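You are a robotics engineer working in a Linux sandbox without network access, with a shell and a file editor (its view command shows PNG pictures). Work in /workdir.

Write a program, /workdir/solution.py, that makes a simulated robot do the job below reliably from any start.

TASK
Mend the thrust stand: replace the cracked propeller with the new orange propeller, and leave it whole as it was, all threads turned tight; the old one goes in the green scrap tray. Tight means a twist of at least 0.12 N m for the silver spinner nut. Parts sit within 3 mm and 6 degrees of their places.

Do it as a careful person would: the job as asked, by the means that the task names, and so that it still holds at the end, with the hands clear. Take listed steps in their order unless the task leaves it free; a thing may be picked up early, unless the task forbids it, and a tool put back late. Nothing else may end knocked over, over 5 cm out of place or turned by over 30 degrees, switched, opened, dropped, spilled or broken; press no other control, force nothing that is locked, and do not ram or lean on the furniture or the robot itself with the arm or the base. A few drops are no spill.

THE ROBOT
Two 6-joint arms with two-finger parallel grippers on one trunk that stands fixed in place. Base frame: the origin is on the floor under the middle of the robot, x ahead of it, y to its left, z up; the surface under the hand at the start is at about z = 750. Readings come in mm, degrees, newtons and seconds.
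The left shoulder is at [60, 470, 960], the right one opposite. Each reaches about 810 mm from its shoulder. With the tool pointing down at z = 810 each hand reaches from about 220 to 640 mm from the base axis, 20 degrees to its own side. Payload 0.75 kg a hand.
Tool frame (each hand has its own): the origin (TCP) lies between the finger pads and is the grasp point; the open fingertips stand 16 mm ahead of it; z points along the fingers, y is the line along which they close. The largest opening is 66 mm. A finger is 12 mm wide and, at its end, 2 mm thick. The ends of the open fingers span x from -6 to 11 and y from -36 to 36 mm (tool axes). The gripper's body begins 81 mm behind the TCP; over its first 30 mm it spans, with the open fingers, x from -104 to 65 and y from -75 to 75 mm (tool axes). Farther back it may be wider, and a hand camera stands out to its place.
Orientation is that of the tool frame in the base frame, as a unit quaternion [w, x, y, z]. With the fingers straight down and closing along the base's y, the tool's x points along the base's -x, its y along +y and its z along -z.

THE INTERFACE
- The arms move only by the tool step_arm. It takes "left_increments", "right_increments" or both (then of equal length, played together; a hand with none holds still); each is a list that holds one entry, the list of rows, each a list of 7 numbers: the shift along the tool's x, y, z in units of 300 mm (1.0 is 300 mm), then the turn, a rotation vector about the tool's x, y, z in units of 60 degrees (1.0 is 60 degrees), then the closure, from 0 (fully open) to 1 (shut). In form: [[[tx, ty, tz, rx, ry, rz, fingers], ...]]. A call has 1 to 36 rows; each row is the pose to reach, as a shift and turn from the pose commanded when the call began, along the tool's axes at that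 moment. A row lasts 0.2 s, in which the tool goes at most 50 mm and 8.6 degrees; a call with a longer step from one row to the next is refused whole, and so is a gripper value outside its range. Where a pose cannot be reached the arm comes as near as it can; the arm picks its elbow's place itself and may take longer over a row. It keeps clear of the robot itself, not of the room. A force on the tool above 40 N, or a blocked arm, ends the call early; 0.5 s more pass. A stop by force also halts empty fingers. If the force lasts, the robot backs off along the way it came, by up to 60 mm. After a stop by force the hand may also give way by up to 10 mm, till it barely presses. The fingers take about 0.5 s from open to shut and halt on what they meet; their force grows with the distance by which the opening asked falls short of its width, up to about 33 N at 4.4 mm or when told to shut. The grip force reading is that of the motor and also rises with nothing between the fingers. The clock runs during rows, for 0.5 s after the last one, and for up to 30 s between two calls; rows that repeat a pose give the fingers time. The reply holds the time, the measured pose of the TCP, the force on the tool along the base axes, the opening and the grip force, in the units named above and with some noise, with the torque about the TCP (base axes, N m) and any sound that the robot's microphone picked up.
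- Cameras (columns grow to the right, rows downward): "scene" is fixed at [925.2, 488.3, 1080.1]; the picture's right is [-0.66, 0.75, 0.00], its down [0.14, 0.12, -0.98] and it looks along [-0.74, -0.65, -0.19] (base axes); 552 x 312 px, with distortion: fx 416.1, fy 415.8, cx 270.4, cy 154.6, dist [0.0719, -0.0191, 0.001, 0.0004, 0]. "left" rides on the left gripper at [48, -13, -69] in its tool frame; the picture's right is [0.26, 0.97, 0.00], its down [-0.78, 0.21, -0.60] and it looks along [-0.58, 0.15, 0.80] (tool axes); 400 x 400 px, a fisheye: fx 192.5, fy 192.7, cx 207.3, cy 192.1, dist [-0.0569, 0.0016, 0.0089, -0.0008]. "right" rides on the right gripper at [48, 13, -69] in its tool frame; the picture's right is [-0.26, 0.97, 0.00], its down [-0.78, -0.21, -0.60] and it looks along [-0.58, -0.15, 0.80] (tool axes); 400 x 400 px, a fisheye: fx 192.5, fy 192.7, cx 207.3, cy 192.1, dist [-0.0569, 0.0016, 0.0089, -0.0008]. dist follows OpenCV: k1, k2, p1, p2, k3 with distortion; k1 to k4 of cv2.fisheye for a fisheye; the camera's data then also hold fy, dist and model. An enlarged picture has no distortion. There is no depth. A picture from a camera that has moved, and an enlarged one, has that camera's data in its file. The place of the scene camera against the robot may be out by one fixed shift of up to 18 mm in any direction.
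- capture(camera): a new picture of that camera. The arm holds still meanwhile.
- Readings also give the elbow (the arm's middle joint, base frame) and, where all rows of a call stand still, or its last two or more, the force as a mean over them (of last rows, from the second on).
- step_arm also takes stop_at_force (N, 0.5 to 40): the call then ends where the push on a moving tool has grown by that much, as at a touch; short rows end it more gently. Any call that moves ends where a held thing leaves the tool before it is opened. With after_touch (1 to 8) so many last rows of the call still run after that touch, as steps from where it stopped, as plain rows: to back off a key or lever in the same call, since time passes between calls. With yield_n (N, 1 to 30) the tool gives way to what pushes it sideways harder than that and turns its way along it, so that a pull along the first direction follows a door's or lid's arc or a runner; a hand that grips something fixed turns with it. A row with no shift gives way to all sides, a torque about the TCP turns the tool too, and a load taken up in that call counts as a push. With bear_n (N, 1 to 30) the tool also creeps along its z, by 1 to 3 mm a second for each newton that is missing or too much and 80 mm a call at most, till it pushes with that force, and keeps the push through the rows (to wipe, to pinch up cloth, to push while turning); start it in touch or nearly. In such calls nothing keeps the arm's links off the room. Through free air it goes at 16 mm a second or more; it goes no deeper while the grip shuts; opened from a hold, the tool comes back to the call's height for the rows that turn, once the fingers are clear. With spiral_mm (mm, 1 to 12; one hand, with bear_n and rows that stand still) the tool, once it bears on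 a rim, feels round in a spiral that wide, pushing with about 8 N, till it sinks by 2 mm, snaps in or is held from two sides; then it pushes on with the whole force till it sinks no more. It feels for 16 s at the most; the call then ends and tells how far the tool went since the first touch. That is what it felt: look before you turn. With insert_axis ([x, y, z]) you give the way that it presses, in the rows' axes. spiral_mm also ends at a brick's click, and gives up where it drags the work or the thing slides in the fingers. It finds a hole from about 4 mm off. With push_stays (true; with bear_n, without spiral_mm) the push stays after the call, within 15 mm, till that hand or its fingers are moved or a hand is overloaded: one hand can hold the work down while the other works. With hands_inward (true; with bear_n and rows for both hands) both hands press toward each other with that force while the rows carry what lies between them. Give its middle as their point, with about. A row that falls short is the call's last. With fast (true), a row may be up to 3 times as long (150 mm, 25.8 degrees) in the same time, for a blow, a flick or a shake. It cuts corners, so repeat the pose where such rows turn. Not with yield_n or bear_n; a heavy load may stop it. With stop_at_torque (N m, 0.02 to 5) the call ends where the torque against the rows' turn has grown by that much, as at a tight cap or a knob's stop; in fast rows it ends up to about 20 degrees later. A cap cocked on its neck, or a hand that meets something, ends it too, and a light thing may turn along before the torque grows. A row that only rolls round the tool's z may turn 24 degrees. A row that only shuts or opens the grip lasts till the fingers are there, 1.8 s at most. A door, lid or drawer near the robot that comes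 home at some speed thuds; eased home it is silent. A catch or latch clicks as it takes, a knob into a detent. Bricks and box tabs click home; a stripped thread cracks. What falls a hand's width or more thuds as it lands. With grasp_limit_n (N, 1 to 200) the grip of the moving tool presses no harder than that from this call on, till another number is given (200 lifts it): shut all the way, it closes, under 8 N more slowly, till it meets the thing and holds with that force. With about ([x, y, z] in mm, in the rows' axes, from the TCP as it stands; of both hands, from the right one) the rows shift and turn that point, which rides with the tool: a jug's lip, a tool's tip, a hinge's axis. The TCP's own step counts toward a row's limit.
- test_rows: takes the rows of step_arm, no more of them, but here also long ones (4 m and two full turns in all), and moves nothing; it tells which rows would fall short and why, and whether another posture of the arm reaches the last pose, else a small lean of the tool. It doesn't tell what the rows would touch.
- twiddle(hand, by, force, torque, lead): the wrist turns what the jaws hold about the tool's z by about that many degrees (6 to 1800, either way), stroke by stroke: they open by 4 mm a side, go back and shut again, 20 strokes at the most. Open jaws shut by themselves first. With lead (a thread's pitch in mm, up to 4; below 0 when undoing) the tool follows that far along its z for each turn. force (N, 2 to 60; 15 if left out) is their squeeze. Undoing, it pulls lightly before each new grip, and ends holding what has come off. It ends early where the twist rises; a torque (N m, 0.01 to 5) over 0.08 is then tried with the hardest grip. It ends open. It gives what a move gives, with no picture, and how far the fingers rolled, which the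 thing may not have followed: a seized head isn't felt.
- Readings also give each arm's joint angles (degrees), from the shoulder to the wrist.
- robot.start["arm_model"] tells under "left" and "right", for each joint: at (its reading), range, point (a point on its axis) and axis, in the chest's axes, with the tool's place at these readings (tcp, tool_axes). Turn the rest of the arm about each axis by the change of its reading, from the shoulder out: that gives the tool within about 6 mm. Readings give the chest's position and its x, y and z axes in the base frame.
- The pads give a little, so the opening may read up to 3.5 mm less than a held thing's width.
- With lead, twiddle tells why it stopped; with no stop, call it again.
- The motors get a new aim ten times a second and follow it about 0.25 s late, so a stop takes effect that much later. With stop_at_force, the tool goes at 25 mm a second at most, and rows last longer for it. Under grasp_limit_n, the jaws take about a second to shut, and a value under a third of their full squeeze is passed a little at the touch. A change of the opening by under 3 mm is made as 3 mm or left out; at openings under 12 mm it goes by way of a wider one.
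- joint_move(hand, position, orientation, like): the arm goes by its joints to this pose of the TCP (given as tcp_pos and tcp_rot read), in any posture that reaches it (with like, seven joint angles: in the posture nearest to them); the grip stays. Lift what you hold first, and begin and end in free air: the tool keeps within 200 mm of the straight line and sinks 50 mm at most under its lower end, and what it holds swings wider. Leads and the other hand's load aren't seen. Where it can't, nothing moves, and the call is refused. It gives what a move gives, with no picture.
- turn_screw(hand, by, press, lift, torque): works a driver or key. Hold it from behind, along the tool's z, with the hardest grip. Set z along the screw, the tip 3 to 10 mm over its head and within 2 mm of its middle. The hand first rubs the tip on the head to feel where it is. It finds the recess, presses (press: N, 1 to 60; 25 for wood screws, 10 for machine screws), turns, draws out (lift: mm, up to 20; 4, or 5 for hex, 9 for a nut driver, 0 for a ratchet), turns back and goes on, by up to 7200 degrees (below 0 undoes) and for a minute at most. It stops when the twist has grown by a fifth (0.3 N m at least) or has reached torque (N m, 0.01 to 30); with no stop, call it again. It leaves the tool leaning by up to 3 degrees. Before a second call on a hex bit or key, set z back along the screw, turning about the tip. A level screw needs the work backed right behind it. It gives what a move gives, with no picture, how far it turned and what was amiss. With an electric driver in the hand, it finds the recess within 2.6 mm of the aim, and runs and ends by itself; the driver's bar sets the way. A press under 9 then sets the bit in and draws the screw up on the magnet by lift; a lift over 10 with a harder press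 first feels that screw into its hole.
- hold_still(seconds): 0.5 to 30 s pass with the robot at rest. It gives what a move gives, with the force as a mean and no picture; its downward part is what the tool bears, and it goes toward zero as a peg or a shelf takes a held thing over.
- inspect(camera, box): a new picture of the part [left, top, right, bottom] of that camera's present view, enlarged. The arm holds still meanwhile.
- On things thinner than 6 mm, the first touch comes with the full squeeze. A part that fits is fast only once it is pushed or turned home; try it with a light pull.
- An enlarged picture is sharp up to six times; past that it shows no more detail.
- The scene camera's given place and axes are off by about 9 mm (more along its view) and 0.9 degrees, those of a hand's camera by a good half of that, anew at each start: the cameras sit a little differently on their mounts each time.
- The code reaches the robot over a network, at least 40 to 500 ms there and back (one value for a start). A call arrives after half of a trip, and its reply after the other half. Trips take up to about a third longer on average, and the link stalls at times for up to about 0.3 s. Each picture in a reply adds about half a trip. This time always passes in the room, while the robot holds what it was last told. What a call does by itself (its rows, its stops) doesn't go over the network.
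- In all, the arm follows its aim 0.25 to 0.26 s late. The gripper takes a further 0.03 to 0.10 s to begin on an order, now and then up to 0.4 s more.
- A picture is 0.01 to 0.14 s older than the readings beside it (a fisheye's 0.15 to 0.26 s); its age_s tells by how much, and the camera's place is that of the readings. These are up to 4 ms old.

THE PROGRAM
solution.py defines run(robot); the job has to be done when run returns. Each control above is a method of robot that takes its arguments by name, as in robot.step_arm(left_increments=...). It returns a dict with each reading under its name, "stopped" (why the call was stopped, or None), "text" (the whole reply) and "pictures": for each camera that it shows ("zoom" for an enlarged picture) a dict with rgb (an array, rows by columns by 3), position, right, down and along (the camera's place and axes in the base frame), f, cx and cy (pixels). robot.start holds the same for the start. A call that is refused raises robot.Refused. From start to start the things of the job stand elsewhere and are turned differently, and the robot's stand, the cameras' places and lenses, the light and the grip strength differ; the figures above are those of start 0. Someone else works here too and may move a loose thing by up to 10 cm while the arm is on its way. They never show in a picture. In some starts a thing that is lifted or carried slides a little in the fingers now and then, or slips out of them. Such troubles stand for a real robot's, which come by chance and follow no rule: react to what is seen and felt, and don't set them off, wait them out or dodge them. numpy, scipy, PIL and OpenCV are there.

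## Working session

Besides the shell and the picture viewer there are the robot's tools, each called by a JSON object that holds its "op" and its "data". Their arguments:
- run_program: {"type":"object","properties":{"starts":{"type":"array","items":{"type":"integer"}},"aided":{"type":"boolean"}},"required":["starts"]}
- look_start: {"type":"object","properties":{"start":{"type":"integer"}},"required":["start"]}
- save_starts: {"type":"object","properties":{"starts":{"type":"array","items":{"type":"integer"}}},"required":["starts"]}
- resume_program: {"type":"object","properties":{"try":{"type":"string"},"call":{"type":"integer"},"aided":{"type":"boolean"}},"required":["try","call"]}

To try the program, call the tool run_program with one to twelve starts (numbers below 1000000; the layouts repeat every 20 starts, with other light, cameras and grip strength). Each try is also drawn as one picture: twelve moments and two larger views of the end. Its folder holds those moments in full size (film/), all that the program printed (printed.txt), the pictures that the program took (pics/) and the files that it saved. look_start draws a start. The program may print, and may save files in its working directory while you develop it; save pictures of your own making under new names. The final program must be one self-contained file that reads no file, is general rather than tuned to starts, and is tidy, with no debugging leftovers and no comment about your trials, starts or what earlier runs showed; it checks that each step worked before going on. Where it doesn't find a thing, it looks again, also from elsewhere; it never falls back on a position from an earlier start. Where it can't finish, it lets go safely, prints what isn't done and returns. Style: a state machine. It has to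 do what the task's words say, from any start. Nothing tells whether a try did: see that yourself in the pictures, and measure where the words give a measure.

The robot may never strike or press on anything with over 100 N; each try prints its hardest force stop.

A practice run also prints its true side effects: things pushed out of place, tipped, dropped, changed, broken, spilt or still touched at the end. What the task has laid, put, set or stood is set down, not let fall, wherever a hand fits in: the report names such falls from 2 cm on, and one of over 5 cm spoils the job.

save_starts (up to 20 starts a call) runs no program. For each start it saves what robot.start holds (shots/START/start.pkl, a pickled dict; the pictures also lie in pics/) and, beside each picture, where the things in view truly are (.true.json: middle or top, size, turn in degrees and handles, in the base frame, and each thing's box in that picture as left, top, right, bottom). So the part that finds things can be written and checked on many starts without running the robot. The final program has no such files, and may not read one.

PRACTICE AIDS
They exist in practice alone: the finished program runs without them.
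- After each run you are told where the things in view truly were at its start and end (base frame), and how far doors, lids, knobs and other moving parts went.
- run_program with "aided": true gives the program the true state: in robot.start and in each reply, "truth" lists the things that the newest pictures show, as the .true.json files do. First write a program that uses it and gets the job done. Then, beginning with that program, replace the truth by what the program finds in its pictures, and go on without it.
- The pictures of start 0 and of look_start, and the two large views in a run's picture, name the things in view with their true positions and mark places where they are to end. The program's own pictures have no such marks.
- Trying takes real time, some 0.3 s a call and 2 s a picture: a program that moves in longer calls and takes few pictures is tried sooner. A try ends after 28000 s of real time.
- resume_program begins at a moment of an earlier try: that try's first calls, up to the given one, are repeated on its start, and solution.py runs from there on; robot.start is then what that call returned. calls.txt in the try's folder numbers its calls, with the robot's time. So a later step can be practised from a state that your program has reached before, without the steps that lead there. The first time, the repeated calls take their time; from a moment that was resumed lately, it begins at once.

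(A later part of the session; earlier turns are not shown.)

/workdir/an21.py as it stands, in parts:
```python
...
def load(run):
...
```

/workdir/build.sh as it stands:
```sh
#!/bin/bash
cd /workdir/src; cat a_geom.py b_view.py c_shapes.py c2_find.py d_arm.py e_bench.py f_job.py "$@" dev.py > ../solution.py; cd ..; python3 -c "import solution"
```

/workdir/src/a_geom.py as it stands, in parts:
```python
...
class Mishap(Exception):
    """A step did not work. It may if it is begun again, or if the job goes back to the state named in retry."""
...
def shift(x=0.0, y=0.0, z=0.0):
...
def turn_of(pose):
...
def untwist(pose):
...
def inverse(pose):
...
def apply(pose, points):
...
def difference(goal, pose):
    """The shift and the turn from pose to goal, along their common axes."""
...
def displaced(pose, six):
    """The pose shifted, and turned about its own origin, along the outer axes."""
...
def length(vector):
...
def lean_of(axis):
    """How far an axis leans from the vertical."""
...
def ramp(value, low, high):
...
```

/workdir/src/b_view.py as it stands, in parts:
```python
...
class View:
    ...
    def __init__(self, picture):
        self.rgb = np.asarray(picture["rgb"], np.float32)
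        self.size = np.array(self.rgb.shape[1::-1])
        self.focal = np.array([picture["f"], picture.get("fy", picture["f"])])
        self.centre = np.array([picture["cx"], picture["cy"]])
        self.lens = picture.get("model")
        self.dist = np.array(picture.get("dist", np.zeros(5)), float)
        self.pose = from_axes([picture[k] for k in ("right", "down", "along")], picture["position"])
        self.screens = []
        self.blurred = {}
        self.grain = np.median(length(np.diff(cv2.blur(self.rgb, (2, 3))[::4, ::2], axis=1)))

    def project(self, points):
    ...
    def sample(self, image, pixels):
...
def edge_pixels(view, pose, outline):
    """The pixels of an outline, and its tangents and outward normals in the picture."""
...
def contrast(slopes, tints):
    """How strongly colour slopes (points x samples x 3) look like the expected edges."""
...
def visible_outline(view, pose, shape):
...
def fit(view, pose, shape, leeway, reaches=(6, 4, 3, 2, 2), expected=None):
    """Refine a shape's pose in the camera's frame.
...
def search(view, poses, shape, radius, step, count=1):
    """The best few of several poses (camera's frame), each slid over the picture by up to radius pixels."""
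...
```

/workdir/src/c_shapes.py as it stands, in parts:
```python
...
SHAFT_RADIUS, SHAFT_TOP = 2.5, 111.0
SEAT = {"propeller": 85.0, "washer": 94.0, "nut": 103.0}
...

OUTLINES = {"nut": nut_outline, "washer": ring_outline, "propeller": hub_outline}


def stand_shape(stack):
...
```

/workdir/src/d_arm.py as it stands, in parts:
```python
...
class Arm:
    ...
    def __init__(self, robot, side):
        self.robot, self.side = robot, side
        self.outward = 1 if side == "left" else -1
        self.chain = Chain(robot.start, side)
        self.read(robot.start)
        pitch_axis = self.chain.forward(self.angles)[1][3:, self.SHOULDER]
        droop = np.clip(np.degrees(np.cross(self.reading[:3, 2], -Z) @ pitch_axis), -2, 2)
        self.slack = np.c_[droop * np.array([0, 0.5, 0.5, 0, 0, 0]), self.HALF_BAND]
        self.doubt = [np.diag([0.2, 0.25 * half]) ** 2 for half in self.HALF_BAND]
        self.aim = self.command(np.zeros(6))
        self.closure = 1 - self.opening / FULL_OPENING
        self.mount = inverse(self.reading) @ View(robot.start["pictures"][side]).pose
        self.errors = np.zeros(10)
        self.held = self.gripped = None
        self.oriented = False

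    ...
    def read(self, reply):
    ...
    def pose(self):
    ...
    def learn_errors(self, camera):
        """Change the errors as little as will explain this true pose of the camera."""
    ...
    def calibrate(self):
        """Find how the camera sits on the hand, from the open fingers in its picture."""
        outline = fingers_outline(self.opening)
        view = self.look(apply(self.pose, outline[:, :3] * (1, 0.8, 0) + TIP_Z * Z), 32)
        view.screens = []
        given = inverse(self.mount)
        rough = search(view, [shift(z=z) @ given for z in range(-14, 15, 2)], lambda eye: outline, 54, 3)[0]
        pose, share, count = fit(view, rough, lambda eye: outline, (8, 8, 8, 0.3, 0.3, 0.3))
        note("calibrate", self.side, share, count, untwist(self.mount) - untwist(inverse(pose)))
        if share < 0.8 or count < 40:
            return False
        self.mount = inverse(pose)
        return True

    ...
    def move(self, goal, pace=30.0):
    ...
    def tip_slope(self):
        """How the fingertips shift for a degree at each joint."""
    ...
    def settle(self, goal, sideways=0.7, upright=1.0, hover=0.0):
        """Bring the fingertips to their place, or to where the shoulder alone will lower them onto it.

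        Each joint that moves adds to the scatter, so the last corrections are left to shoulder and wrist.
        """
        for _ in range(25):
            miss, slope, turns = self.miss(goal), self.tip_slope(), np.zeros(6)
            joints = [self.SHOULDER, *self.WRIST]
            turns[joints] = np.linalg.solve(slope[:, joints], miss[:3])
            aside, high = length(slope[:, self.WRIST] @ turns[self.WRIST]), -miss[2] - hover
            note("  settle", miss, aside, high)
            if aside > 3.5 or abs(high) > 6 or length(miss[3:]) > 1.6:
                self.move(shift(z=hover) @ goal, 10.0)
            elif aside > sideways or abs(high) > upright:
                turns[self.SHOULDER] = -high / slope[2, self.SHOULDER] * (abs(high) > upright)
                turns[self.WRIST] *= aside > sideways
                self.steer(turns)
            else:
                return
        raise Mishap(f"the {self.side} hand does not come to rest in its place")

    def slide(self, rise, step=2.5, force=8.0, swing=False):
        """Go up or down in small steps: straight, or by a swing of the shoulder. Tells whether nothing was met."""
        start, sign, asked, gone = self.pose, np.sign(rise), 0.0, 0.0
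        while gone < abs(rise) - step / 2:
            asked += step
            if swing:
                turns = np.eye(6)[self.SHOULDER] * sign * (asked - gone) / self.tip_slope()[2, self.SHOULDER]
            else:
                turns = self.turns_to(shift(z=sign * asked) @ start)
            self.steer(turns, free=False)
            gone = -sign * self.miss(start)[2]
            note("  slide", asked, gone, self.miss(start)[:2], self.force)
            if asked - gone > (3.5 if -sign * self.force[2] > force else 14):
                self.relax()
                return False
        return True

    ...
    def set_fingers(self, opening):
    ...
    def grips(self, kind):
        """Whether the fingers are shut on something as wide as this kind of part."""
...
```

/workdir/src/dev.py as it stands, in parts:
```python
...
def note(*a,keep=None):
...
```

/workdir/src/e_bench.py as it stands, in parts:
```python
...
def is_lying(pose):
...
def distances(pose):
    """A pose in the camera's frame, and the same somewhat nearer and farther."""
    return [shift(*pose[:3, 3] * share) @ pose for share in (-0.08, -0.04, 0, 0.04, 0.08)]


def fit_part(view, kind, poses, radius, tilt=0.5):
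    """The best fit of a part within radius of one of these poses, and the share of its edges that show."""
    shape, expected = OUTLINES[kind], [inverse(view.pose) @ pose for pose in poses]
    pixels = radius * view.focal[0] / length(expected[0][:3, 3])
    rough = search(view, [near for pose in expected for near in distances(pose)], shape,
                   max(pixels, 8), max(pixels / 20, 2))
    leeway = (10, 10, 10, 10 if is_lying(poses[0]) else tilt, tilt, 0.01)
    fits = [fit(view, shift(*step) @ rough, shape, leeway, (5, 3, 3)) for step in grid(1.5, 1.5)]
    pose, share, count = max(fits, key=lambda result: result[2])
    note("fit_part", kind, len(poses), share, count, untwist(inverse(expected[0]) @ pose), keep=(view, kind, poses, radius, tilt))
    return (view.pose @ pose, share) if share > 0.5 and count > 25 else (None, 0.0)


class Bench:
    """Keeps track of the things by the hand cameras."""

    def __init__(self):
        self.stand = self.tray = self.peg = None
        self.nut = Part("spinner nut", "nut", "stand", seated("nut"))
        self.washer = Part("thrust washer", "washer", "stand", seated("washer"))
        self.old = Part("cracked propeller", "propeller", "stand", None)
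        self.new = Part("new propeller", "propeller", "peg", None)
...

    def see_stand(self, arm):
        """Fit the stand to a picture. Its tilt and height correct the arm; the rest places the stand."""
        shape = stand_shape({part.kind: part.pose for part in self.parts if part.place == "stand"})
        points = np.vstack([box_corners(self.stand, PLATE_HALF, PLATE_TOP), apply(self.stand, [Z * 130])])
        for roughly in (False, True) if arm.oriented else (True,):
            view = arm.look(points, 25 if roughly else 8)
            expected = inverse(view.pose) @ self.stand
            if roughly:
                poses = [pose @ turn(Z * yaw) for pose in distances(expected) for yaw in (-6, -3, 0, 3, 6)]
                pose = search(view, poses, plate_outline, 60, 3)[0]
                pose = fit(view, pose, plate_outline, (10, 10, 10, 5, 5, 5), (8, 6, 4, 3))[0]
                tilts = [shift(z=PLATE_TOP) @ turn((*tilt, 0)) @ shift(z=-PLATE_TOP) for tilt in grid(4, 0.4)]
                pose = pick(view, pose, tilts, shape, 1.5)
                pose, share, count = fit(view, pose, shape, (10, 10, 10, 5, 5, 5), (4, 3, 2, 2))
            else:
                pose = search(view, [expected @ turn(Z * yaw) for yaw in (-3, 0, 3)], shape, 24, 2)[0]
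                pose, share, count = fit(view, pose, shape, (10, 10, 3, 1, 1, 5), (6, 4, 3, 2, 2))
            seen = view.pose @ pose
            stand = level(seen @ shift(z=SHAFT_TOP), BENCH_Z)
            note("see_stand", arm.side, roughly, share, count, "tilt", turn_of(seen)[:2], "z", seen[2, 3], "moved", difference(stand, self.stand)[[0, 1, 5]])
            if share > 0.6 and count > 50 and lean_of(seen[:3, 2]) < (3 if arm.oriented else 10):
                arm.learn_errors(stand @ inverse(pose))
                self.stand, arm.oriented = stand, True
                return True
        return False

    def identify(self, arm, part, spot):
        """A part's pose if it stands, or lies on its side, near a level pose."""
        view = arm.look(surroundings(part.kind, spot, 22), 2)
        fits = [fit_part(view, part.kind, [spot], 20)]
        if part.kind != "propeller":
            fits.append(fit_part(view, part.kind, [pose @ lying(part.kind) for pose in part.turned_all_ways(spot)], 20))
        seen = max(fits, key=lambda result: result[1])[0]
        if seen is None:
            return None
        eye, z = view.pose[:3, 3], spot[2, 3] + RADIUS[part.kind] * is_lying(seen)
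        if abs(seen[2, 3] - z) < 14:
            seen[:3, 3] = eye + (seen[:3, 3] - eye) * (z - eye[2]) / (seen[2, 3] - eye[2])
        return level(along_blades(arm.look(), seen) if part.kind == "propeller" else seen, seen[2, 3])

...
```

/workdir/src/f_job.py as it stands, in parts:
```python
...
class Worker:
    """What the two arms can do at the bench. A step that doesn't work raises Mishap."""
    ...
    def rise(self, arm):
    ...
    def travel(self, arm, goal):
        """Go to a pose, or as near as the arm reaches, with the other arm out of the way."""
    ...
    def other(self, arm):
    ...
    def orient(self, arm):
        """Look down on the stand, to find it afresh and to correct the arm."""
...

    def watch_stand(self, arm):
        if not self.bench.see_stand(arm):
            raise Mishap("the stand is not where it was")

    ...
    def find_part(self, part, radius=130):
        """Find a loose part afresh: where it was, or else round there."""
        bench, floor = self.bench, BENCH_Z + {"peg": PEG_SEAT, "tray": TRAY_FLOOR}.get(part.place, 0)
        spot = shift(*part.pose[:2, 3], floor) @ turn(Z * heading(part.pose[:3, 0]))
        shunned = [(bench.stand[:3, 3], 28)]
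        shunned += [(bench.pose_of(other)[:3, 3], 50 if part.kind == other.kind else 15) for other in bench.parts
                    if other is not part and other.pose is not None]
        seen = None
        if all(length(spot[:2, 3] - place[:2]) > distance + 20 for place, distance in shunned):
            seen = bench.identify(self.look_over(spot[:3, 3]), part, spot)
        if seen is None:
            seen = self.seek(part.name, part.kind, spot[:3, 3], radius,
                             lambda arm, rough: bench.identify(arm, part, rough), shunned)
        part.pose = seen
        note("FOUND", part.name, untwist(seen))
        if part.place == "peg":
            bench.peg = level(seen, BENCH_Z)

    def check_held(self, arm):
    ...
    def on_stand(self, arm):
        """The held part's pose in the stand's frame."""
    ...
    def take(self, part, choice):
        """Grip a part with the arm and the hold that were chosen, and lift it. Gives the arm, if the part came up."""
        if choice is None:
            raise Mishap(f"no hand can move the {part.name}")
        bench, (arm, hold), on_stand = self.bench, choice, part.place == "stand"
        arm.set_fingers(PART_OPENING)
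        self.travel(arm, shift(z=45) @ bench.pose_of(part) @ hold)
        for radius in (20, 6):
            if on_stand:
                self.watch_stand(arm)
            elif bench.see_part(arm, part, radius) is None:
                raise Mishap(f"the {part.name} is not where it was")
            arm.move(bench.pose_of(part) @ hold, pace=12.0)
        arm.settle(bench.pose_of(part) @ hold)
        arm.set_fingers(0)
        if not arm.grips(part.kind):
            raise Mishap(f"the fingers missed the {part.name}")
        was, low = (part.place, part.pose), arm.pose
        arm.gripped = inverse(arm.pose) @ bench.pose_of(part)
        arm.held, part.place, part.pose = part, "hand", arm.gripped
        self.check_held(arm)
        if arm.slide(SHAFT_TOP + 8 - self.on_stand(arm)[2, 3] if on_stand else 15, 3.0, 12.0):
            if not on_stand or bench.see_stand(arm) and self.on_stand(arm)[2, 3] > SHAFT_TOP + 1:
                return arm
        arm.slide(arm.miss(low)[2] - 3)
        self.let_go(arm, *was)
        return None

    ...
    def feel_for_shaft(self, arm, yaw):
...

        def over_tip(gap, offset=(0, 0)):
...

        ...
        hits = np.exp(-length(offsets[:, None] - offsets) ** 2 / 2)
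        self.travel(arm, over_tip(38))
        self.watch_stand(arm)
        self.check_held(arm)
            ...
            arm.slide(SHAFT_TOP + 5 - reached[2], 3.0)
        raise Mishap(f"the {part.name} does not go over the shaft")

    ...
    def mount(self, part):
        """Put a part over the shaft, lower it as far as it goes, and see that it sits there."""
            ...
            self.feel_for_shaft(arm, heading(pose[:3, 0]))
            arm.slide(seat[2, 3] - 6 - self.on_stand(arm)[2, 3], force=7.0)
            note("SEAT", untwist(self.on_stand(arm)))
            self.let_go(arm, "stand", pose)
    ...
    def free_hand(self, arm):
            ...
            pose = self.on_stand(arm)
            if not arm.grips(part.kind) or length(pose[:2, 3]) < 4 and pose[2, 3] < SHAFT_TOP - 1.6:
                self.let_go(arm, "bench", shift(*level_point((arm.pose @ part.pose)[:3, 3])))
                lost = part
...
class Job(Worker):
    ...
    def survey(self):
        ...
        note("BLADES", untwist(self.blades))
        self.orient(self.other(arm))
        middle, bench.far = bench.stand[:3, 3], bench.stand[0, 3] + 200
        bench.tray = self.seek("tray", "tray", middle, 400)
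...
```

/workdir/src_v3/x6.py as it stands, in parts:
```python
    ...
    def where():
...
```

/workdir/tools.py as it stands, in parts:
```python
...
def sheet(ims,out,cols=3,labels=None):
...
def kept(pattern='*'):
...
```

View /workdir/tmp/o.png

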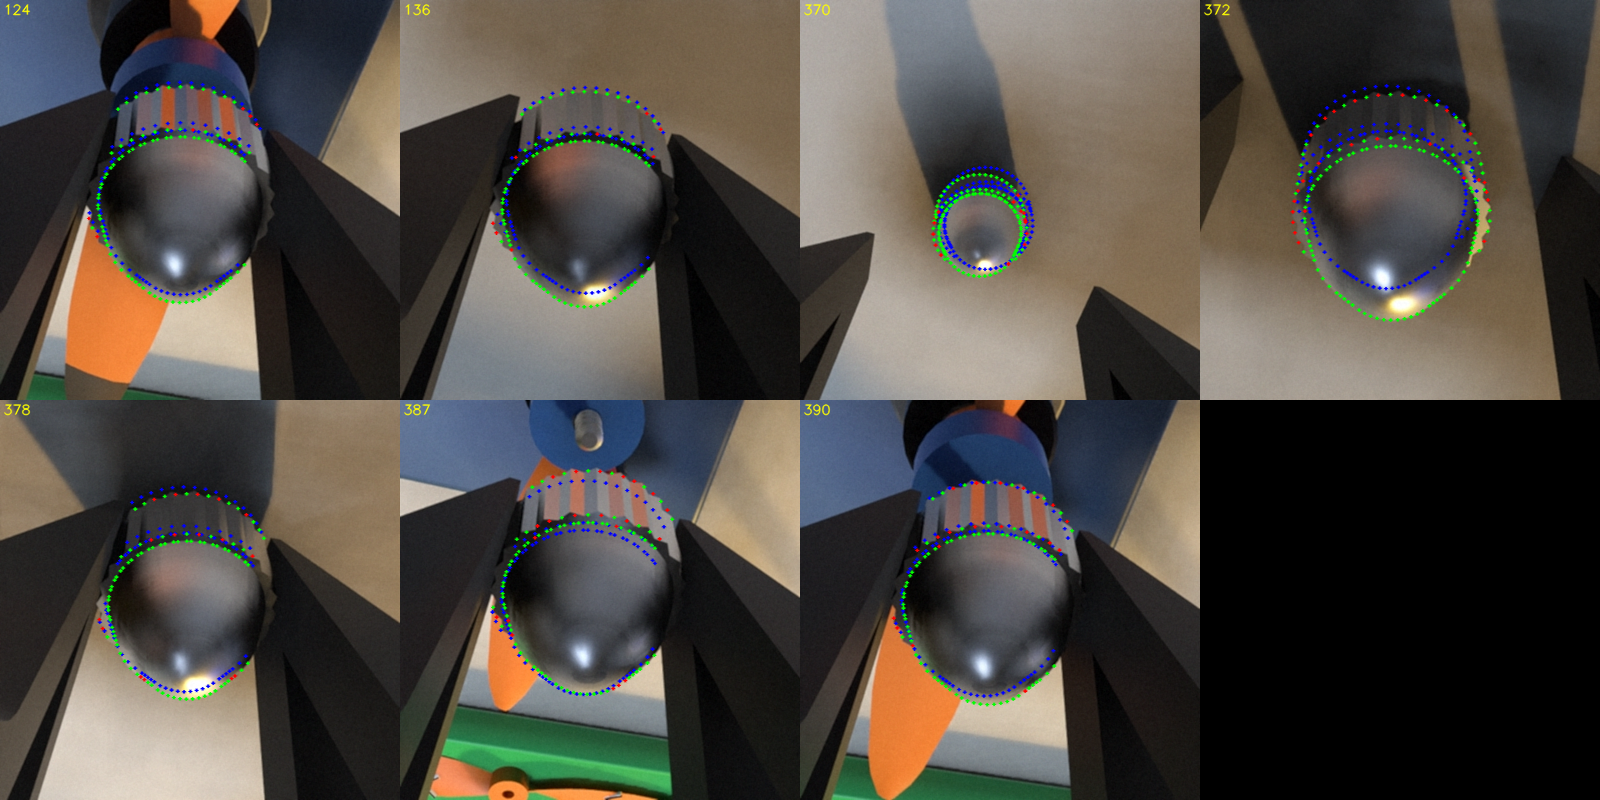

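```bash
cd /workdir && cat > an27.py <<'E'
from tools import *
import sys,time
def profile(view,pose,outline,reach):
    pixels, tangents, normals = edge_pixels(view, pose, outline)
    offsets = np.arange(-reach - 2.5, reach + 2.6, 0.5)
    across = pixels[:, None] + offsets[:, None] * normals[:, None]
    colours = sum(view.sample(view.rgb, across + k * tangents[:, None]) for k in (-1, 0, 1)) / 3
    st = contrast(colours[:, 4:] - colours[:, :-4] + colours[:, 3:-1] - colours[:, 1:-3], outline[:, 9:])
    b,m,a,off = st[:, :-2], st[:, 1:-1], st[:, 2:], offsets[3:-3]
    return np.where((m>=b)&(m>a),m,0),off,m
def Q(view,pose,shape):
    o=visible_outline(view,pose,shape); ppm=view.focal[0]/length(pose[:3,3]); g=view.grain
    pk,off,m=profile(view,pose,o,8); out=[]
    for tol in (1.0,max(1,0.25*ppm),max(1,.4*ppm)):
        near=(pk*np.exp(-(off/tol)**2/2)).max(1)
        out.append(ramp(near,2*g,6*g).mean())
        out.append(ramp(near,3*g,12*g).mean())
        out.append((near/(near+np.median(m,axis=1)*2+g)).mean())
        out.append((near/(pk.max(1)+2*g)).mean())
    return out
K=[o for o in kept(sys.argv[1]) if o['kind']==sys.argv[2] and len(o['poses'])==1]
M=[];T=[];F=[]
for o in K:
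    v=o['view']; shape=OUTLINES[o['kind']]; e=inverse(v.pose)@o['poses'][0]
    px=o['radius']*v.focal[0]/length(e[:3,3])
    c=search(v,[shift(*e[:3,3]*s)@e for s in np.arange(-.12,.121,.02)],shape,max(px,8),max(px/20,2),13)
    r=[fit(v,p,shape,(10,10,10,o['tilt'],o['tilt'],.01),(8,6,4,3,3)) for p in c+[e]]
    q=np.array([[x[1]]+Q(v,x[0],shape) for x in r]); b=np.argmax(q.sum(1))
    d=np.array([length(x[0][:3,3]-r[b][0][:3,3]) for x in r]); good=d<1.2
    if good.all(): continue
    T.append(q[good].max(0)); F.append(q[~good].max(0)); M.append(T[-1]/F[-1])
M,T,F=map(np.array,(M,T,F))
print('ratio min ',M.min(0)); print('ratio p10 ',np.percentile(M,10,axis=0)); print('ratio med ',np.median(M,0))
print('true min  ',T.min(0)); print('true p10  ',np.percentile(T,10,axis=0)); print('false p90 ',np.percentile(F,90,axis=0)); print('false max ',F.max(0))
E
python3 an27.py '*' nut & python3 an27.py '*' washer > tmp/w.txt; wait; cat tmp/w.txt
```

```text
ratio min  [0.9  1.   1.01 1.02 0.93 1.   1.01 1.   0.96 0.97 1.01 0.99 0.97]
ratio p10  [1.2  1.07 1.11 1.17 1.3  1.04 1.11 1.15 1.2  1.   1.03 1.09 1.15]
ratio med  [1.39 1.23 1.4  1.32 1.54 1.11 1.26 1.23 1.39 1.03 1.12 1.16 1.28]
true min   [0.47 0.75 0.6  0.52 0.4  0.84 0.68 0.56 0.51 0.88 0.76 0.59 0.61]
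true p10   [0.7  0.79 0.66 0.56 0.57 0.87 0.71 0.6  0.63 0.94 0.79 0.64 0.67]
false p90  [0.66 0.86 0.7  0.58 0.52 0.93 0.82 0.64 0.58 0.99 0.93 0.68 0.65]
false max  [0.7  1.   0.99 0.76 0.58 1.   0.99 0.76 0.6  1.   0.99 0.76 0.67]
ratio min  [1.28 1.22 1.4  1.29 1.4  1.06 1.22 1.15 1.24 1.   0.99 1.04 1.18]
ratio p10  [1.4  1.33 1.46 1.36 1.59 1.1  1.28 1.18 1.37 1.   1.01 1.05 1.24]
ratio med  [1.84 1.65 1.96 1.51 1.86 1.38 1.66 1.33 1.57 1.16 1.35 1.23 1.38]
true min   [0.83 0.9  0.8  0.69 0.72 0.92 0.84 0.69 0.81 0.93 0.85 0.7  0.84]
true p10   [0.88 0.91 0.84 0.7  0.75 0.96 0.88 0.73 0.83 0.98 0.89 0.73 0.85]
false p90  [0.64 0.71 0.59 0.55 0.51 0.87 0.71 0.65 0.63 0.99 0.94 0.78 0.7 ]
false max  [0.68 0.79 0.67 0.57 0.53 0.94 0.81 0.69 0.65 1.   0.98 0.79 0.73]
```

```bash
cd /workdir && sed -n '/===== fit_propeller/,/PECK/p' runs/022_start12/notes.txt | grep -v "^match\|slide\|settle" | cut -c1-130 | head -60 | tail -42; grep -h "^see_stand" runs/022_*/notes.txt | awk '{print $4}' | sort -n | head -12 | tr '\n' ' '
```

```text
fit_part propeller 1 1.00 56 [ 0.21 -0.7   0.71 -1.45 -0.53  0.  ]
    #303 capture left
held [ 5.63 -0.04 18.55] slid [ 0.21 -0.7   0.71 -1.45 -0.52  0.22]
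    T#304 new:(380, 110, 778, -14, 1) peg:(380, 110, 763, -103, 0)
    T#305 new:(380, 111, 781, -14, 1)
    T#306 new:(380, 111, 783, -14, 1)
    T#307 new:(380, 110, 785, -14, 1)
    T#308 new:(379, 112, 788, -13, 0)
GOAL 43.59
    T#309 new:(377, 110, 904, -14, 1)
    T#310 new:(422, -73, 900, -98, 1)
    #311 inspect left
see_stand left False 0.86 36 tilt [0.84 1.01] z 746.03 moved [1.91 2.53 4.52]
    #312 inspect left
see_stand left True 0.33 37 tilt [-2.03  3.15] z 674.48 moved [-15.07   3.81   5.03]
MISHAP fit_propeller the stand is not where it was
===== recover
    T#313 new:(422, -72, 900, -98, 1)
    T#315 new:(295, 379, 966, -6, 29)
    T#316 new:(295, 380, 966, -6, 29)
    #317 capture right
    T#318 new:(295, 380, 965, -6, 29)
    #318 inspect right
see_stand right False 0.90 216 tilt [0.15 0.11] z 750.35 moved [ 0.68 -0.29  0.63]
    #319 inspect right
see_stand right False 0.90 216 tilt [-0.02  0.03] z 749.97 moved [ 0.02 -0.01  0.  ]
    #320 inspect left
fit_part propeller 1 1.00 56 [-0.29  0.   -0.14 -1.35 -0.37  0.  ]
    #321 capture left
held [ 5.96 -0.04 18.52] slid [-0.08 -0.7   0.57 -1.34 -0.4  -2.7 ]
===== fit_propeller
GOAL 42.89
    T#322 new:(294, 380, 965, -6, 29)
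    T#323 new:(423, -73, 889, -95, 0)
    #324 inspect left
see_stand left False 1.00 63 tilt [0.75 1.17] z 745.12 moved [1.66 2.75 4.7 ]
    #325 inspect left
fit_part propeller 1 1.00 57 [ 0.01  0.   -0.09 -1.34 -0.3  -0.  ]
    #326 capture left
held [ 5.99 -0.04 18.6 ] slid [-0.07 -0.7   0.48 -1.33 -0.32 -2.04]
    T#327 new:(425, -72, 866, -91, 0)
    #328 inspect left
0.33 0.70 0.73 0.73 0.74 0.74 0.74 0.74 0.76 0.76 0.76 0.76 
```

```bash
cd /workdir && python3 - <<'E'
import sys; sys.path.insert(0,'/workdir')
from tools import *
st,calls=pickle.load(open('runs/022_start12/log.pkl','rb'))
ims=[];lab=[]
for i in (311,324,328,326):
    p=list(calls[i-1][2]['pictures'].values())[0]; ims.append(np.asarray(p['rgb'])); lab.append(i)
sheet(ims,'tmp/o.png',4,lab)
E
grep -A1 "#328\|#366" runs/022_start12/notes.txt | grep see_
```

```text
see_stand left False 0.93 83 tilt [0.04 0.03] z 751.65 moved [-0.28  0.91 -0.16]
see_stand left False 0.89 172 tilt [-0.03  0.14] z 750.24 moved [-0.18  0.15 -0.22]
```

View /workdir/tmp/o.png

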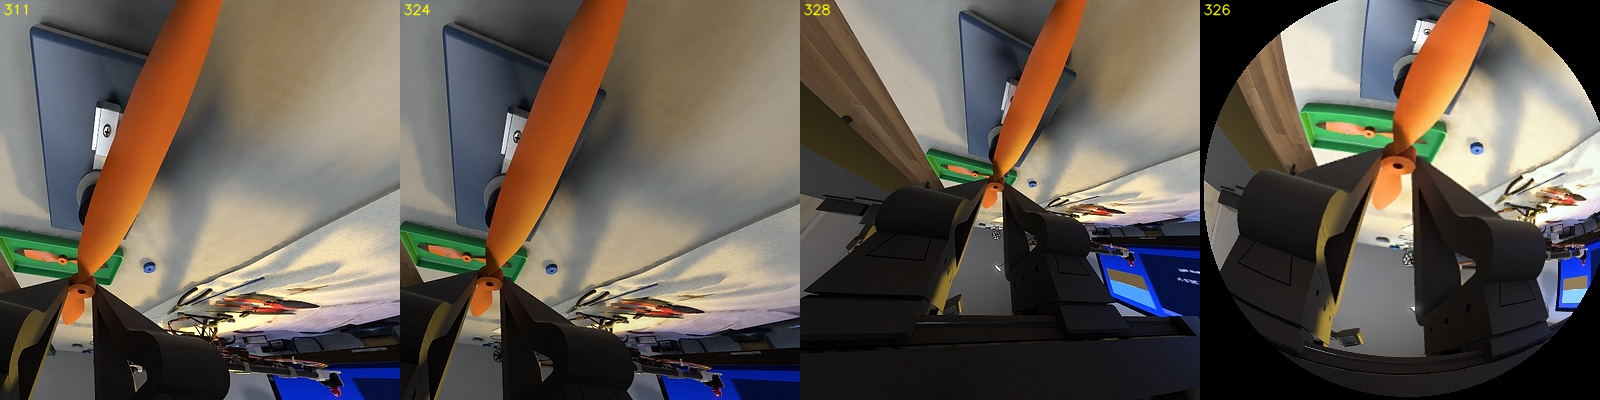

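```bash
cd /workdir && python3 - <<'E'
def sub(p,*pairs):
    p='/workdir/src/'+p; s=open(p).read()
    for a,b in pairs:
        if isinstance(a,tuple): a=s[s.index(a[0]):s.index(a[1],s.index(a[0]))]
        assert s.count(a)==1,(p,a,s.count(a)); s=s.replace(a,b)
    open(p,'w').write(s)
open('/workdir/ed.py','w').write('''def sub(p,*pairs):
    p='/workdir/src/'+p; s=open(p).read()
    for a,b in pairs:
        if isinstance(a,tuple): a=s[s.index(a[0]):s.index(a[1],s.index(a[0]))]
        assert s.count(a)==1,(p,a,s.count(a)); s=s.replace(a,b)
    open(p,'w').write(s)
''')
sub('b_view.py',('''        self.grain = np.median(length(np.diff(cv2.blur(self.rgb, (2, 3))[::4, ::2], axis=1)))
''',''))
sub('c_shapes.py',('''OUTLINES = {"nut": nut_outline, "washer": ring_outline, "propeller": hub_outline}
''','''OUTLINES = {"nut": nut_outline, "washer": ring_outline, "propeller": hub_outline}
SHARE_NEEDED = {"nut": 0.6, "washer": 0.7, "propeller": 0.7}
'''))
sub('e_bench.py',
('for share in (-0.08, -0.04, 0, 0.04, 0.08)]','for share in np.linspace(-0.09, 0.09, 7)]'),
(('    rough = search(view, [near for pose','class Bench'),'''    starts = search(view, [near for pose in expected for near in distances(pose)], shape,
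                    max(pixels, 8), max(pixels / 20, 2), 6 + len(poses) // 4)
    leeway = (10, 10, 10, 10 if is_lying(poses[0]) else tilt, tilt, 0.01)
    fits = [fit(view, start, shape, leeway, (8, 6, 4, 3, 3)) for start in [*starts, expected[0]]]
    pose, share, count = max(fits, key=lambda result: result[1] * (result[2] > 25))
    note("fit_part", kind, len(poses), share, count, untwist(inverse(expected[0]) @ pose), keep=(view, kind, poses, radius, tilt))
    return (view.pose @ pose, share) if share > SHARE_NEEDED[kind] and count > 25 else (None, 0.0)


'''),
(('            if share > 0.6 and count > 50','        return False\n\n    def identify'),'''            if share > 0.6 and count > 55 and lean_of(seen[:3, 2]) < (3 if arm.oriented else 10):
                arm.learn_errors(stand @ inverse(pose))
                self.stand, arm.oriented = stand, True
                return True
            if glimpse and share > 0.7 and count > 20 and length(difference(stand, self.stand)[:2]) < 5:
                return True
'''),
('''    def see_stand(self, arm):
        """Fit the stand to a picture. Its tilt and height correct the arm; the rest places the stand."""
''','''    def see_stand(self, arm, glimpse=False):
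        """Fit the stand to a picture. Its tilt and height correct the arm; the rest places the stand.

        With glimpse it is enough that the little that shows of it is still in its place.
        """
'''),
('''    def identify(self''','''    def place_stand(self, arm, pose):
        """Correct the arm that has just seen the stand, so that it sees it at this pose."""
        arm.learn_errors(pose @ inverse(self.stand) @ arm.pose @ arm.mount)
        self.stand = pose

    def identify(self'''))
sub('d_arm.py',
('''        for _ in range(25):
            miss, slope, turns = self.miss(goal), self.tip_slope(), np.zeros(6)
''','''        for tries in range(30):
            sideways += 0.05 * (tries > 6)
            miss, slope, turns = self.miss(goal), self.tip_slope(), np.zeros(6)
'''),
('''        start, sign, asked, gone = self.pose, np.sign(rise), 0.0, 0.0
''','''        start, sign, asked, gone, path = self.pose, np.sign(rise), 0.0, 0.0, []
'''),
('''            if asked - gone > (3.5''','''            path.append((gone, self.pose))
            self.stopped_at = next(pose for reached, pose in path if reached > gone - 0.6)
            if asked - gone > (3.5'''),
('''        """Go up or down in small steps: straight, or by a swing of the shoulder. Tells whether nothing was met."""
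''','''        """Go up or down in small steps: straight, or by a swing of the shoulder. Tells whether nothing was met.

        stopped_at keeps the pose in which the hand first got about as far as it did in the end.
        """
'''),
('        self.held = self.gripped = None\n','        self.held = self.gripped = self.stopped_at = None\n'))
sub('f_job.py',
('''    def watch_stand(self, arm):
        if not self.bench.see_stand(arm):''','''    def watch_stand(self, arm, glimpse=False):
        if not self.bench.see_stand(arm, glimpse):'''),
('''        shunned = [(bench.stand[:3, 3], 28)]
''','''        shunned = [(bench.stand[:3, 3], 100 if part is bench.new and bench.old.place == "stand" else 28)]
'''),
('bench.see_stand(arm) and self.on_stand(arm)[2, 3] > SHAFT_TOP + 1','bench.see_stand(arm, glimpse=True) and self.on_stand(arm)[2, 3] > SHAFT_TOP + 1'),
(('        self.travel(arm, over_tip(38))','        raise Mishap(f"the {part.name} does not go over'),'''        drift = np.zeros(2)
        self.travel(arm, over_tip(30) @ shift(y=-25 * np.sign(arm.mount[1, 3])))
        self.watch_stand(arm)
        self.check_held(arm)
        arm.move(over_tip(22))
        for _ in range(14):
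            offset = offsets[np.argmax(hits @ odds)]
            arm.move(over_tip(5, offset - drift), pace=10.0)
            self.watch_stand(arm, glimpse=True)
            self.check_held(arm)
            arm.settle(over_tip(0, offset - drift), 0.4, 1.5, hover=3.5)
            arm.slide(SHAFT_TOP - 6 - self.on_stand(arm)[2, 3], 2.0, 7.0, swing=True)
            reached = self.on_stand(arm)[:3, 3]
            met = apply(inverse(bench.stand) @ arm.stopped_at, part.pose[:3, 3])[:2]
            note("PECK", part.name, offset, "met", met, "reached", reached, turn_of(self.on_stand(arm)))
            if reached[2] < SHAFT_TOP - 1.6 and length(reached[:2]) < 3:
                return
            drift += 0.5 * (met - offset)
            odds *= 0.1 + ramp(length(offsets - met), 0.6, 1.4)
            arm.slide(SHAFT_TOP + 5 - reached[2], 3.0)
'''),
('''            arm.slide(seat[2, 3] - 6 - self.on_stand(arm)[2, 3], force=7.0)
''','''            if arm.slide(seat[2, 3] - 8 - self.on_stand(arm)[2, 3], force=7.0):
                raise Mishap(f"the {part.name} meets no seat")
'''),
('''            if not arm.grips(part.kind) or length(pose[:2, 3]) < 4 and pose[2, 3] < SHAFT_TOP - 1.6:
''','''            on_shaft = length(pose[:2, 3]) < 4 and pose[2, 3] < SHAFT_TOP - 1.6
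            if not arm.grips(part.kind) or on_shaft and not arm.slide(SEAT["propeller"] - 8 - pose[2, 3]):
'''),
('''        self.orient(self.other(arm))
''','''        first = bench.stand
        self.orient(self.other(arm))
        agreed = displaced(first, difference(bench.stand, first) / 2)
        note("ARMS DIFFER", difference(bench.stand, first)[[0, 1, 5]])
        bench.place_stand(self.other(arm), agreed)
        self.orient(arm)
        bench.place_stand(arm, agreed)
'''))
E
cat > src/x7.py <<'E'


# dev: let the parts fall once in a carry
_DROP={'spinner nut':1,'thrust washer':0,'cracked propeller':0,'new propeller':0}
_travel=Worker.travel
def _travel2(self,arm,goal):
    if arm.held and _DROP.get(arm.held.name,0)>0:
        _DROP[arm.held.name]-=1
        self.rise(arm); way=difference(goal,arm.pose); way[2]=0; way[3:]=0
        arm.move(displaced(arm.pose,way*_SHARE)); note('DROP',arm.held.name,arm.pose[:3,3])
        arm.set_fingers(40); arm.set_fingers(0); raise Mishap('dropped')
    _travel(self,arm,goal)
Worker.travel=_travel2
_SHARE=0.8
E
./build.sh x7.py
```

```text
(no output)
```

{"op": "run_program", "data": {"starts": [5,6,15], "aided": true}}

```text
start 5: the program ran to its end; ended at 881 s after 556 calls; force stops 0; side effects: none; picture: runs/023_start5/film.png
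truly, at the start (base frame, mm): new orange propeller middle [421.0, 149.0, 772.0], turned -7.0 degrees; blue thrust washer middle [375.0, -20.0, 848.0], turned -90.0 degrees; silver spinner nut middle [375.0, -20.0, 867.0], turned -90.0 degrees; cracked propeller middle [375.0, -20.0, 839.0], turned -90.0 degrees; green scrap tray top [373.0, -212.0, 754.0], turned -93.0 degrees; green scrap tray middle [373.0, -212.0, 761.0], turned -93.0 degrees; thrust stand middle [375.0, -20.0, 806.0], turned -90.0 degrees; propeller peg middle [421.0, 149.0, 763.0], turned -97.0 degrees; red propeller nut middle [636.0, -230.0, 947.0], turned -90.0 degrees; motor bell middle [636.0, -230.0, 925.0], turned to 0.0 degrees (shut 0.0, open 360.0); roll stick middle [345.0, 352.0, 816.0], turned to -0.0 degrees (shut -25.0, open 25.0); transmitter power button middle [345.0, 400.0, 792.0], slid to -0.0 (shut 0.0, open 2.0); radio transmitter middle [368.0, 400.0, 771.0], turned -90.0 degrees; long-nose pliers middle [645.0, -255.0, 759.0], turned -85.0 degrees; throttle stick middle [333.0, 448.0, 813.0], turned to -25.0 degrees (shut -25.0, open 25.0); pliers handle middle [662.0, -239.0, 759.0], turned to -0.0 degrees (shut 0.0, open 35.0)
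truly, at the end (base frame, mm): new orange propeller middle [375.0, -20.0, 839.0], turned -90.0 degrees; blue thrust washer middle [375.0, -21.0, 848.0], turned -89.0 degrees; silver spinner nut middle [375.0, -20.0, 867.0], turned 168.0 degrees; cracked propeller middle [372.0, -210.0, 758.0], turned 176.0 degrees; green scrap tray top [373.0, -212.0, 754.0], turned -93.0 degrees; roll stick middle [345.0, 352.0, 816.0], turned to -0.0 degrees (shut -25.0, open 25.0); throttle stick middle [333.0, 448.0, 813.0], turned to -25.0 degrees (shut -25.0, open 25.0); transmitter power button middle [345.0, 400.0, 792.0], slid to -0.0 (shut 0.0, open 2.0); radio transmitter middle [368.0, 400.0, 771.0], turned -90.0 degrees; arming switch middle [400.0, 468.0, 806.0], turned to -25.0 degrees (shut -25.0, open 25.0); green scrap tray middle [373.0, -212.0, 761.0], turned -93.0 degrees; propeller peg middle [422.0, 149.0, 763.0], turned -97.0 degrees; red propeller nut middle [636.0, -230.0, 947.0], turned -90.0 degrees; motor bell middle [636.0, -230.0, 925.0], turned to 0.0 degrees (shut 0.0, open 360.0); bench scale middle [600.0, 470.0, 761.0], turned -90.0 degrees; red propeller nut middle [636.0, -570.0, 947.0], turned -90.0 degrees
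truly, parts that move: motor bell turns from 0 (shut) to 360 (open) degrees: 0 at the start, 0 to 0 on the way, 0 at the end; roll stick turns from -25 (shut) to 25 (open) degrees: -0 at the start, -0 to -0 on the way, -0 at the end; transmitter power button slides from 0 (shut) to 2 (open) mm: -0 at the start, -0 to -0 on the way, -0 at the end; throttle stick turns from -25 (shut) to 25 (open) degrees: -25 at the start, -25 to -25 on the way, -25 at the end; pliers handle turns from 0 (shut) to 35 (open) degrees: -0 at the start, -0 to -0 on the way, -0 at the end; motor bell turns from 0 (shut) to 360 (open) degrees: 0 at the start, 0 to 0 on the way, 0 at the end; motor bell turns from 0 (shut) to 360 (open) degrees: 0 at the start, 0 to 0 on the way, 0 at the end; arming switch turns from -25 (shut) to 25 (open) degrees: -25 at the start, -25 to -25 on the way, -25 at the end
park_nut: dropped

start 6: the program ran to its end; ended at 799 s after 500 calls; force stops 0; side effects: none; picture: runs/023_start6/film.png
truly, at the start (base frame, mm): new orange propeller middle [380.0, 261.0, 772.0], turned -14.0 degrees; blue thrust washer middle [325.0, 80.0, 848.0], turned -90.0 degrees; silver spinner nut middle [325.0, 80.0, 867.0], turned -90.0 degrees; cracked propeller middle [325.0, 80.0, 839.0], turned -90.0 degrees; green scrap tray top [341.0, -158.0, 754.0], turned -66.0 degrees; red propeller nut middle [586.0, -130.0, 947.0], turned -90.0 degrees; motor bell middle [586.0, -130.0, 925.0], turned to 0.0 degrees (shut 0.0, open 360.0); green scrap tray middle [341.0, -158.0, 761.0], turned -66.0 degrees; propeller peg middle [380.0, 261.0, 763.0], turned -104.0 degrees; thrust stand middle [325.0, 80.0, 806.0], turned -90.0 degrees; roll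 stick middle [295.0, 452.0, 816.0], turned to -0.0 degrees (shut -25.0, open 25.0); transmitter power button middle [295.0, 500.0, 792.0], slid to -0.0 (shut 0.0, open 2.0); long-nose pliers middle [595.0, -155.0, 759.0], turned -85.0 degrees; radio transmitter middle [318.0, 500.0, 771.0], turned -90.0 degrees; pliers handle middle [612.0, -139.0, 759.0], turned to -0.0 degrees (shut 0.0, open 35.0); throttle stick middle [283.0, 548.0, 813.0], turned to -25.0 degrees (shut -25.0, open 25.0)
truly, at the end (base frame, mm): new orange propeller middle [325.0, 80.0, 839.0], turned -91.0 degrees; blue thrust washer middle [325.0, 80.0, 848.0], turned -91.0 degrees; silver spinner nut middle [325.0, 80.0, 867.0], turned 141.0 degrees; cracked propeller middle [340.0, -151.0, 758.0], turned -157.0 degrees; green scrap tray top [341.0, -158.0, 754.0], turned -66.0 degrees; roll stick middle [295.0, 452.0, 816.0], turned to -0.0 degrees (shut -25.0, open 25.0); radio transmitter middle [318.0, 500.0, 771.0], turned -90.0 degrees; throttle stick middle [283.0, 548.0, 813.0], turned to -25.0 degrees (shut -25.0, open 25.0); propeller peg middle [382.0, 261.0, 763.0], turned -104.0 degrees; arming switch middle [350.0, 568.0, 806.0], turned to -25.0 degrees (shut -25.0, open 25.0); red propeller nut middle [586.0, -470.0, 947.0], turned -90.0 degrees; motor bell middle [586.0, -470.0, 925.0], turned to 0.0 degrees (shut 0.0, open 360.0); green scrap tray middle [341.0, -158.0, 761.0], turned -66.0 degrees; spare radio receiver middle [570.0, -444.0, 763.0], turned -63.0 degrees; thrust stand middle [325.0, 80.0, 806.0], turned -90.0 degrees; five-wire signal lead middle [557.0, -506.0, 757.0], turned -90.0 degrees
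truly, parts that move: motor bell turns from 0 (shut) to 360 (open) degrees: 0 at the start, 0 to 0 on the way, 0 at the end; roll stick turns from -25 (shut) to 25 (open) degrees: -0 at the start, -0 to -0 on the way, -0 at the end; transmitter power button slides from 0 (shut) to 2 (open) mm: -0 at the start, -0 to -0 on the way, -0 at the end; pliers handle turns from 0 (shut) to 35 (open) degrees: -0 at the start, -0 to -0 on the way, -0 at the end; throttle stick turns from -25 (shut) to 25 (open) degrees: -25 at the start, -25 to -25 on the way, -25 at the end; motor bell turns from 0 (shut) to 360 (open) degrees: 0 at the start, 0 to 0 on the way, 0 at the end; motor bell turns from 0 (shut) to 360 (open) degrees: 0 at the start, 0 to 0 on the way, 0 at the end; arming switch turns from -25 (shut) to 25 (open) degrees: -25 at the start, -25 to -25 on the way, -25 at the end
park_nut: dropped

start 15: the program ran to its end; ended at 787 s after 537 calls; force stops 0; side effects: none; picture: runs/023_start15/film.png
truly, at the start (base frame, mm): new orange propeller middle [294.0, 290.0, 772.0], turned 39.0 degrees; blue thrust washer middle [375.0, 130.0, 848.0], turned -90.0 degrees; silver spinner nut middle [375.0, 130.0, 867.0], turned -90.0 degrees; cracked propeller middle [375.0, 130.0, 839.0], turned -90.0 degrees; green scrap tray top [421.0, -65.0, 754.0], turned -57.0 degrees; green scrap tray middle [421.0, -65.0, 761.0], turned -57.0 degrees; thrust stand middle [375.0, 130.0, 806.0], turned -90.0 degrees; roll stick middle [345.0, 502.0, 816.0], turned to -0.0 degrees (shut -25.0, open 25.0); red propeller nut middle [636.0, -80.0, 947.0], turned -90.0 degrees; motor bell middle [636.0, -80.0, 925.0], turned to 0.0 degrees (shut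 0.0, open 360.0); propeller peg middle [294.0, 290.0, 763.0], turned -51.0 degrees; transmitter power button middle [345.0, 550.0, 792.0], slid to -0.0 (shut 0.0, open 2.0); radio transmitter middle [368.0, 550.0, 771.0], turned -90.0 degrees; throttle stick middle [333.0, 598.0, 813.0], turned to -25.0 degrees (shut -25.0, open 25.0); long-nose pliers middle [645.0, -105.0, 759.0], turned -85.0 degrees; arming switch middle [400.0, 618.0, 806.0], turned to -25.0 degrees (shut -25.0, open 25.0)
truly, at the end (base frame, mm): new orange propeller middle [375.0, 130.0, 839.0], turned -90.0 degrees; blue thrust washer middle [375.0, 130.0, 848.0], turned -47.0 degrees; silver spinner nut middle [375.0, 130.0, 867.0], turned 66.0 degrees; cracked propeller middle [424.0, -65.0, 758.0], turned -148.0 degrees; green scrap tray top [421.0, -65.0, 754.0], turned -57.0 degrees; propeller peg middle [298.0, 288.0, 763.0], turned -52.0 degrees; transmitter power button middle [345.0, 550.0, 792.0], slid to -0.0 (shut 0.0, open 2.0); radio transmitter middle [368.0, 550.0, 771.0], turned -90.0 degrees; thrust stand middle [375.0, 130.0, 806.0], turned -90.0 degrees; red propeller nut middle [636.0, -420.0, 947.0], turned -90.0 degrees; motor bell middle [636.0, -420.0, 925.0], turned to 0.0 degrees (shut 0.0, open 360.0); tare button middle [532.0, 575.0, 772.0], slid to -0.0 (shut 0.0, open 2.0); five-wire signal lead middle [607.0, -456.0, 757.0], turned -90.0 degrees; spare radio receiver middle [620.0, -394.0, 763.0], turned -63.0 degrees; green scrap tray middle [421.0, -65.0, 761.0], turned -57.0 degrees; bench scale middle [600.0, 620.0, 761.0], turned -90.0 degrees
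truly, parts that move: roll stick turns from -25 (shut) to 25 (open) degrees: -0 at the start, -0 to -0 on the way, -0 at the end; motor bell turns from 0 (shut) to 360 (open) degrees: 0 at the start, 0 to 0 on the way, 0 at the end; transmitter power button slides from 0 (shut) to 2 (open) mm: -0 at the start, -0 to -0 on the way, -0 at the end; throttle stick turns from -25 (shut) to 25 (open) degrees: -25 at the start, -25 to -25 on the way, -25 at the end; arming switch turns from -25 (shut) to 25 (open) degrees: -25 at the start, -25 to -25 on the way, -25 at the end; motor bell turns from 0 (shut) to 360 (open) degrees: 0 at the start, 0 to 0 on the way, 0 at the end; motor bell turns from 0 (shut) to 360 (open) degrees: 0 at the start, 0 to 0 on the way, 0 at the end; pliers handle turns from 0 (shut) to 35 (open) degrees: -0 at the start, -0 to -0 on the way, -0 at the end
park_nut: dropped
```

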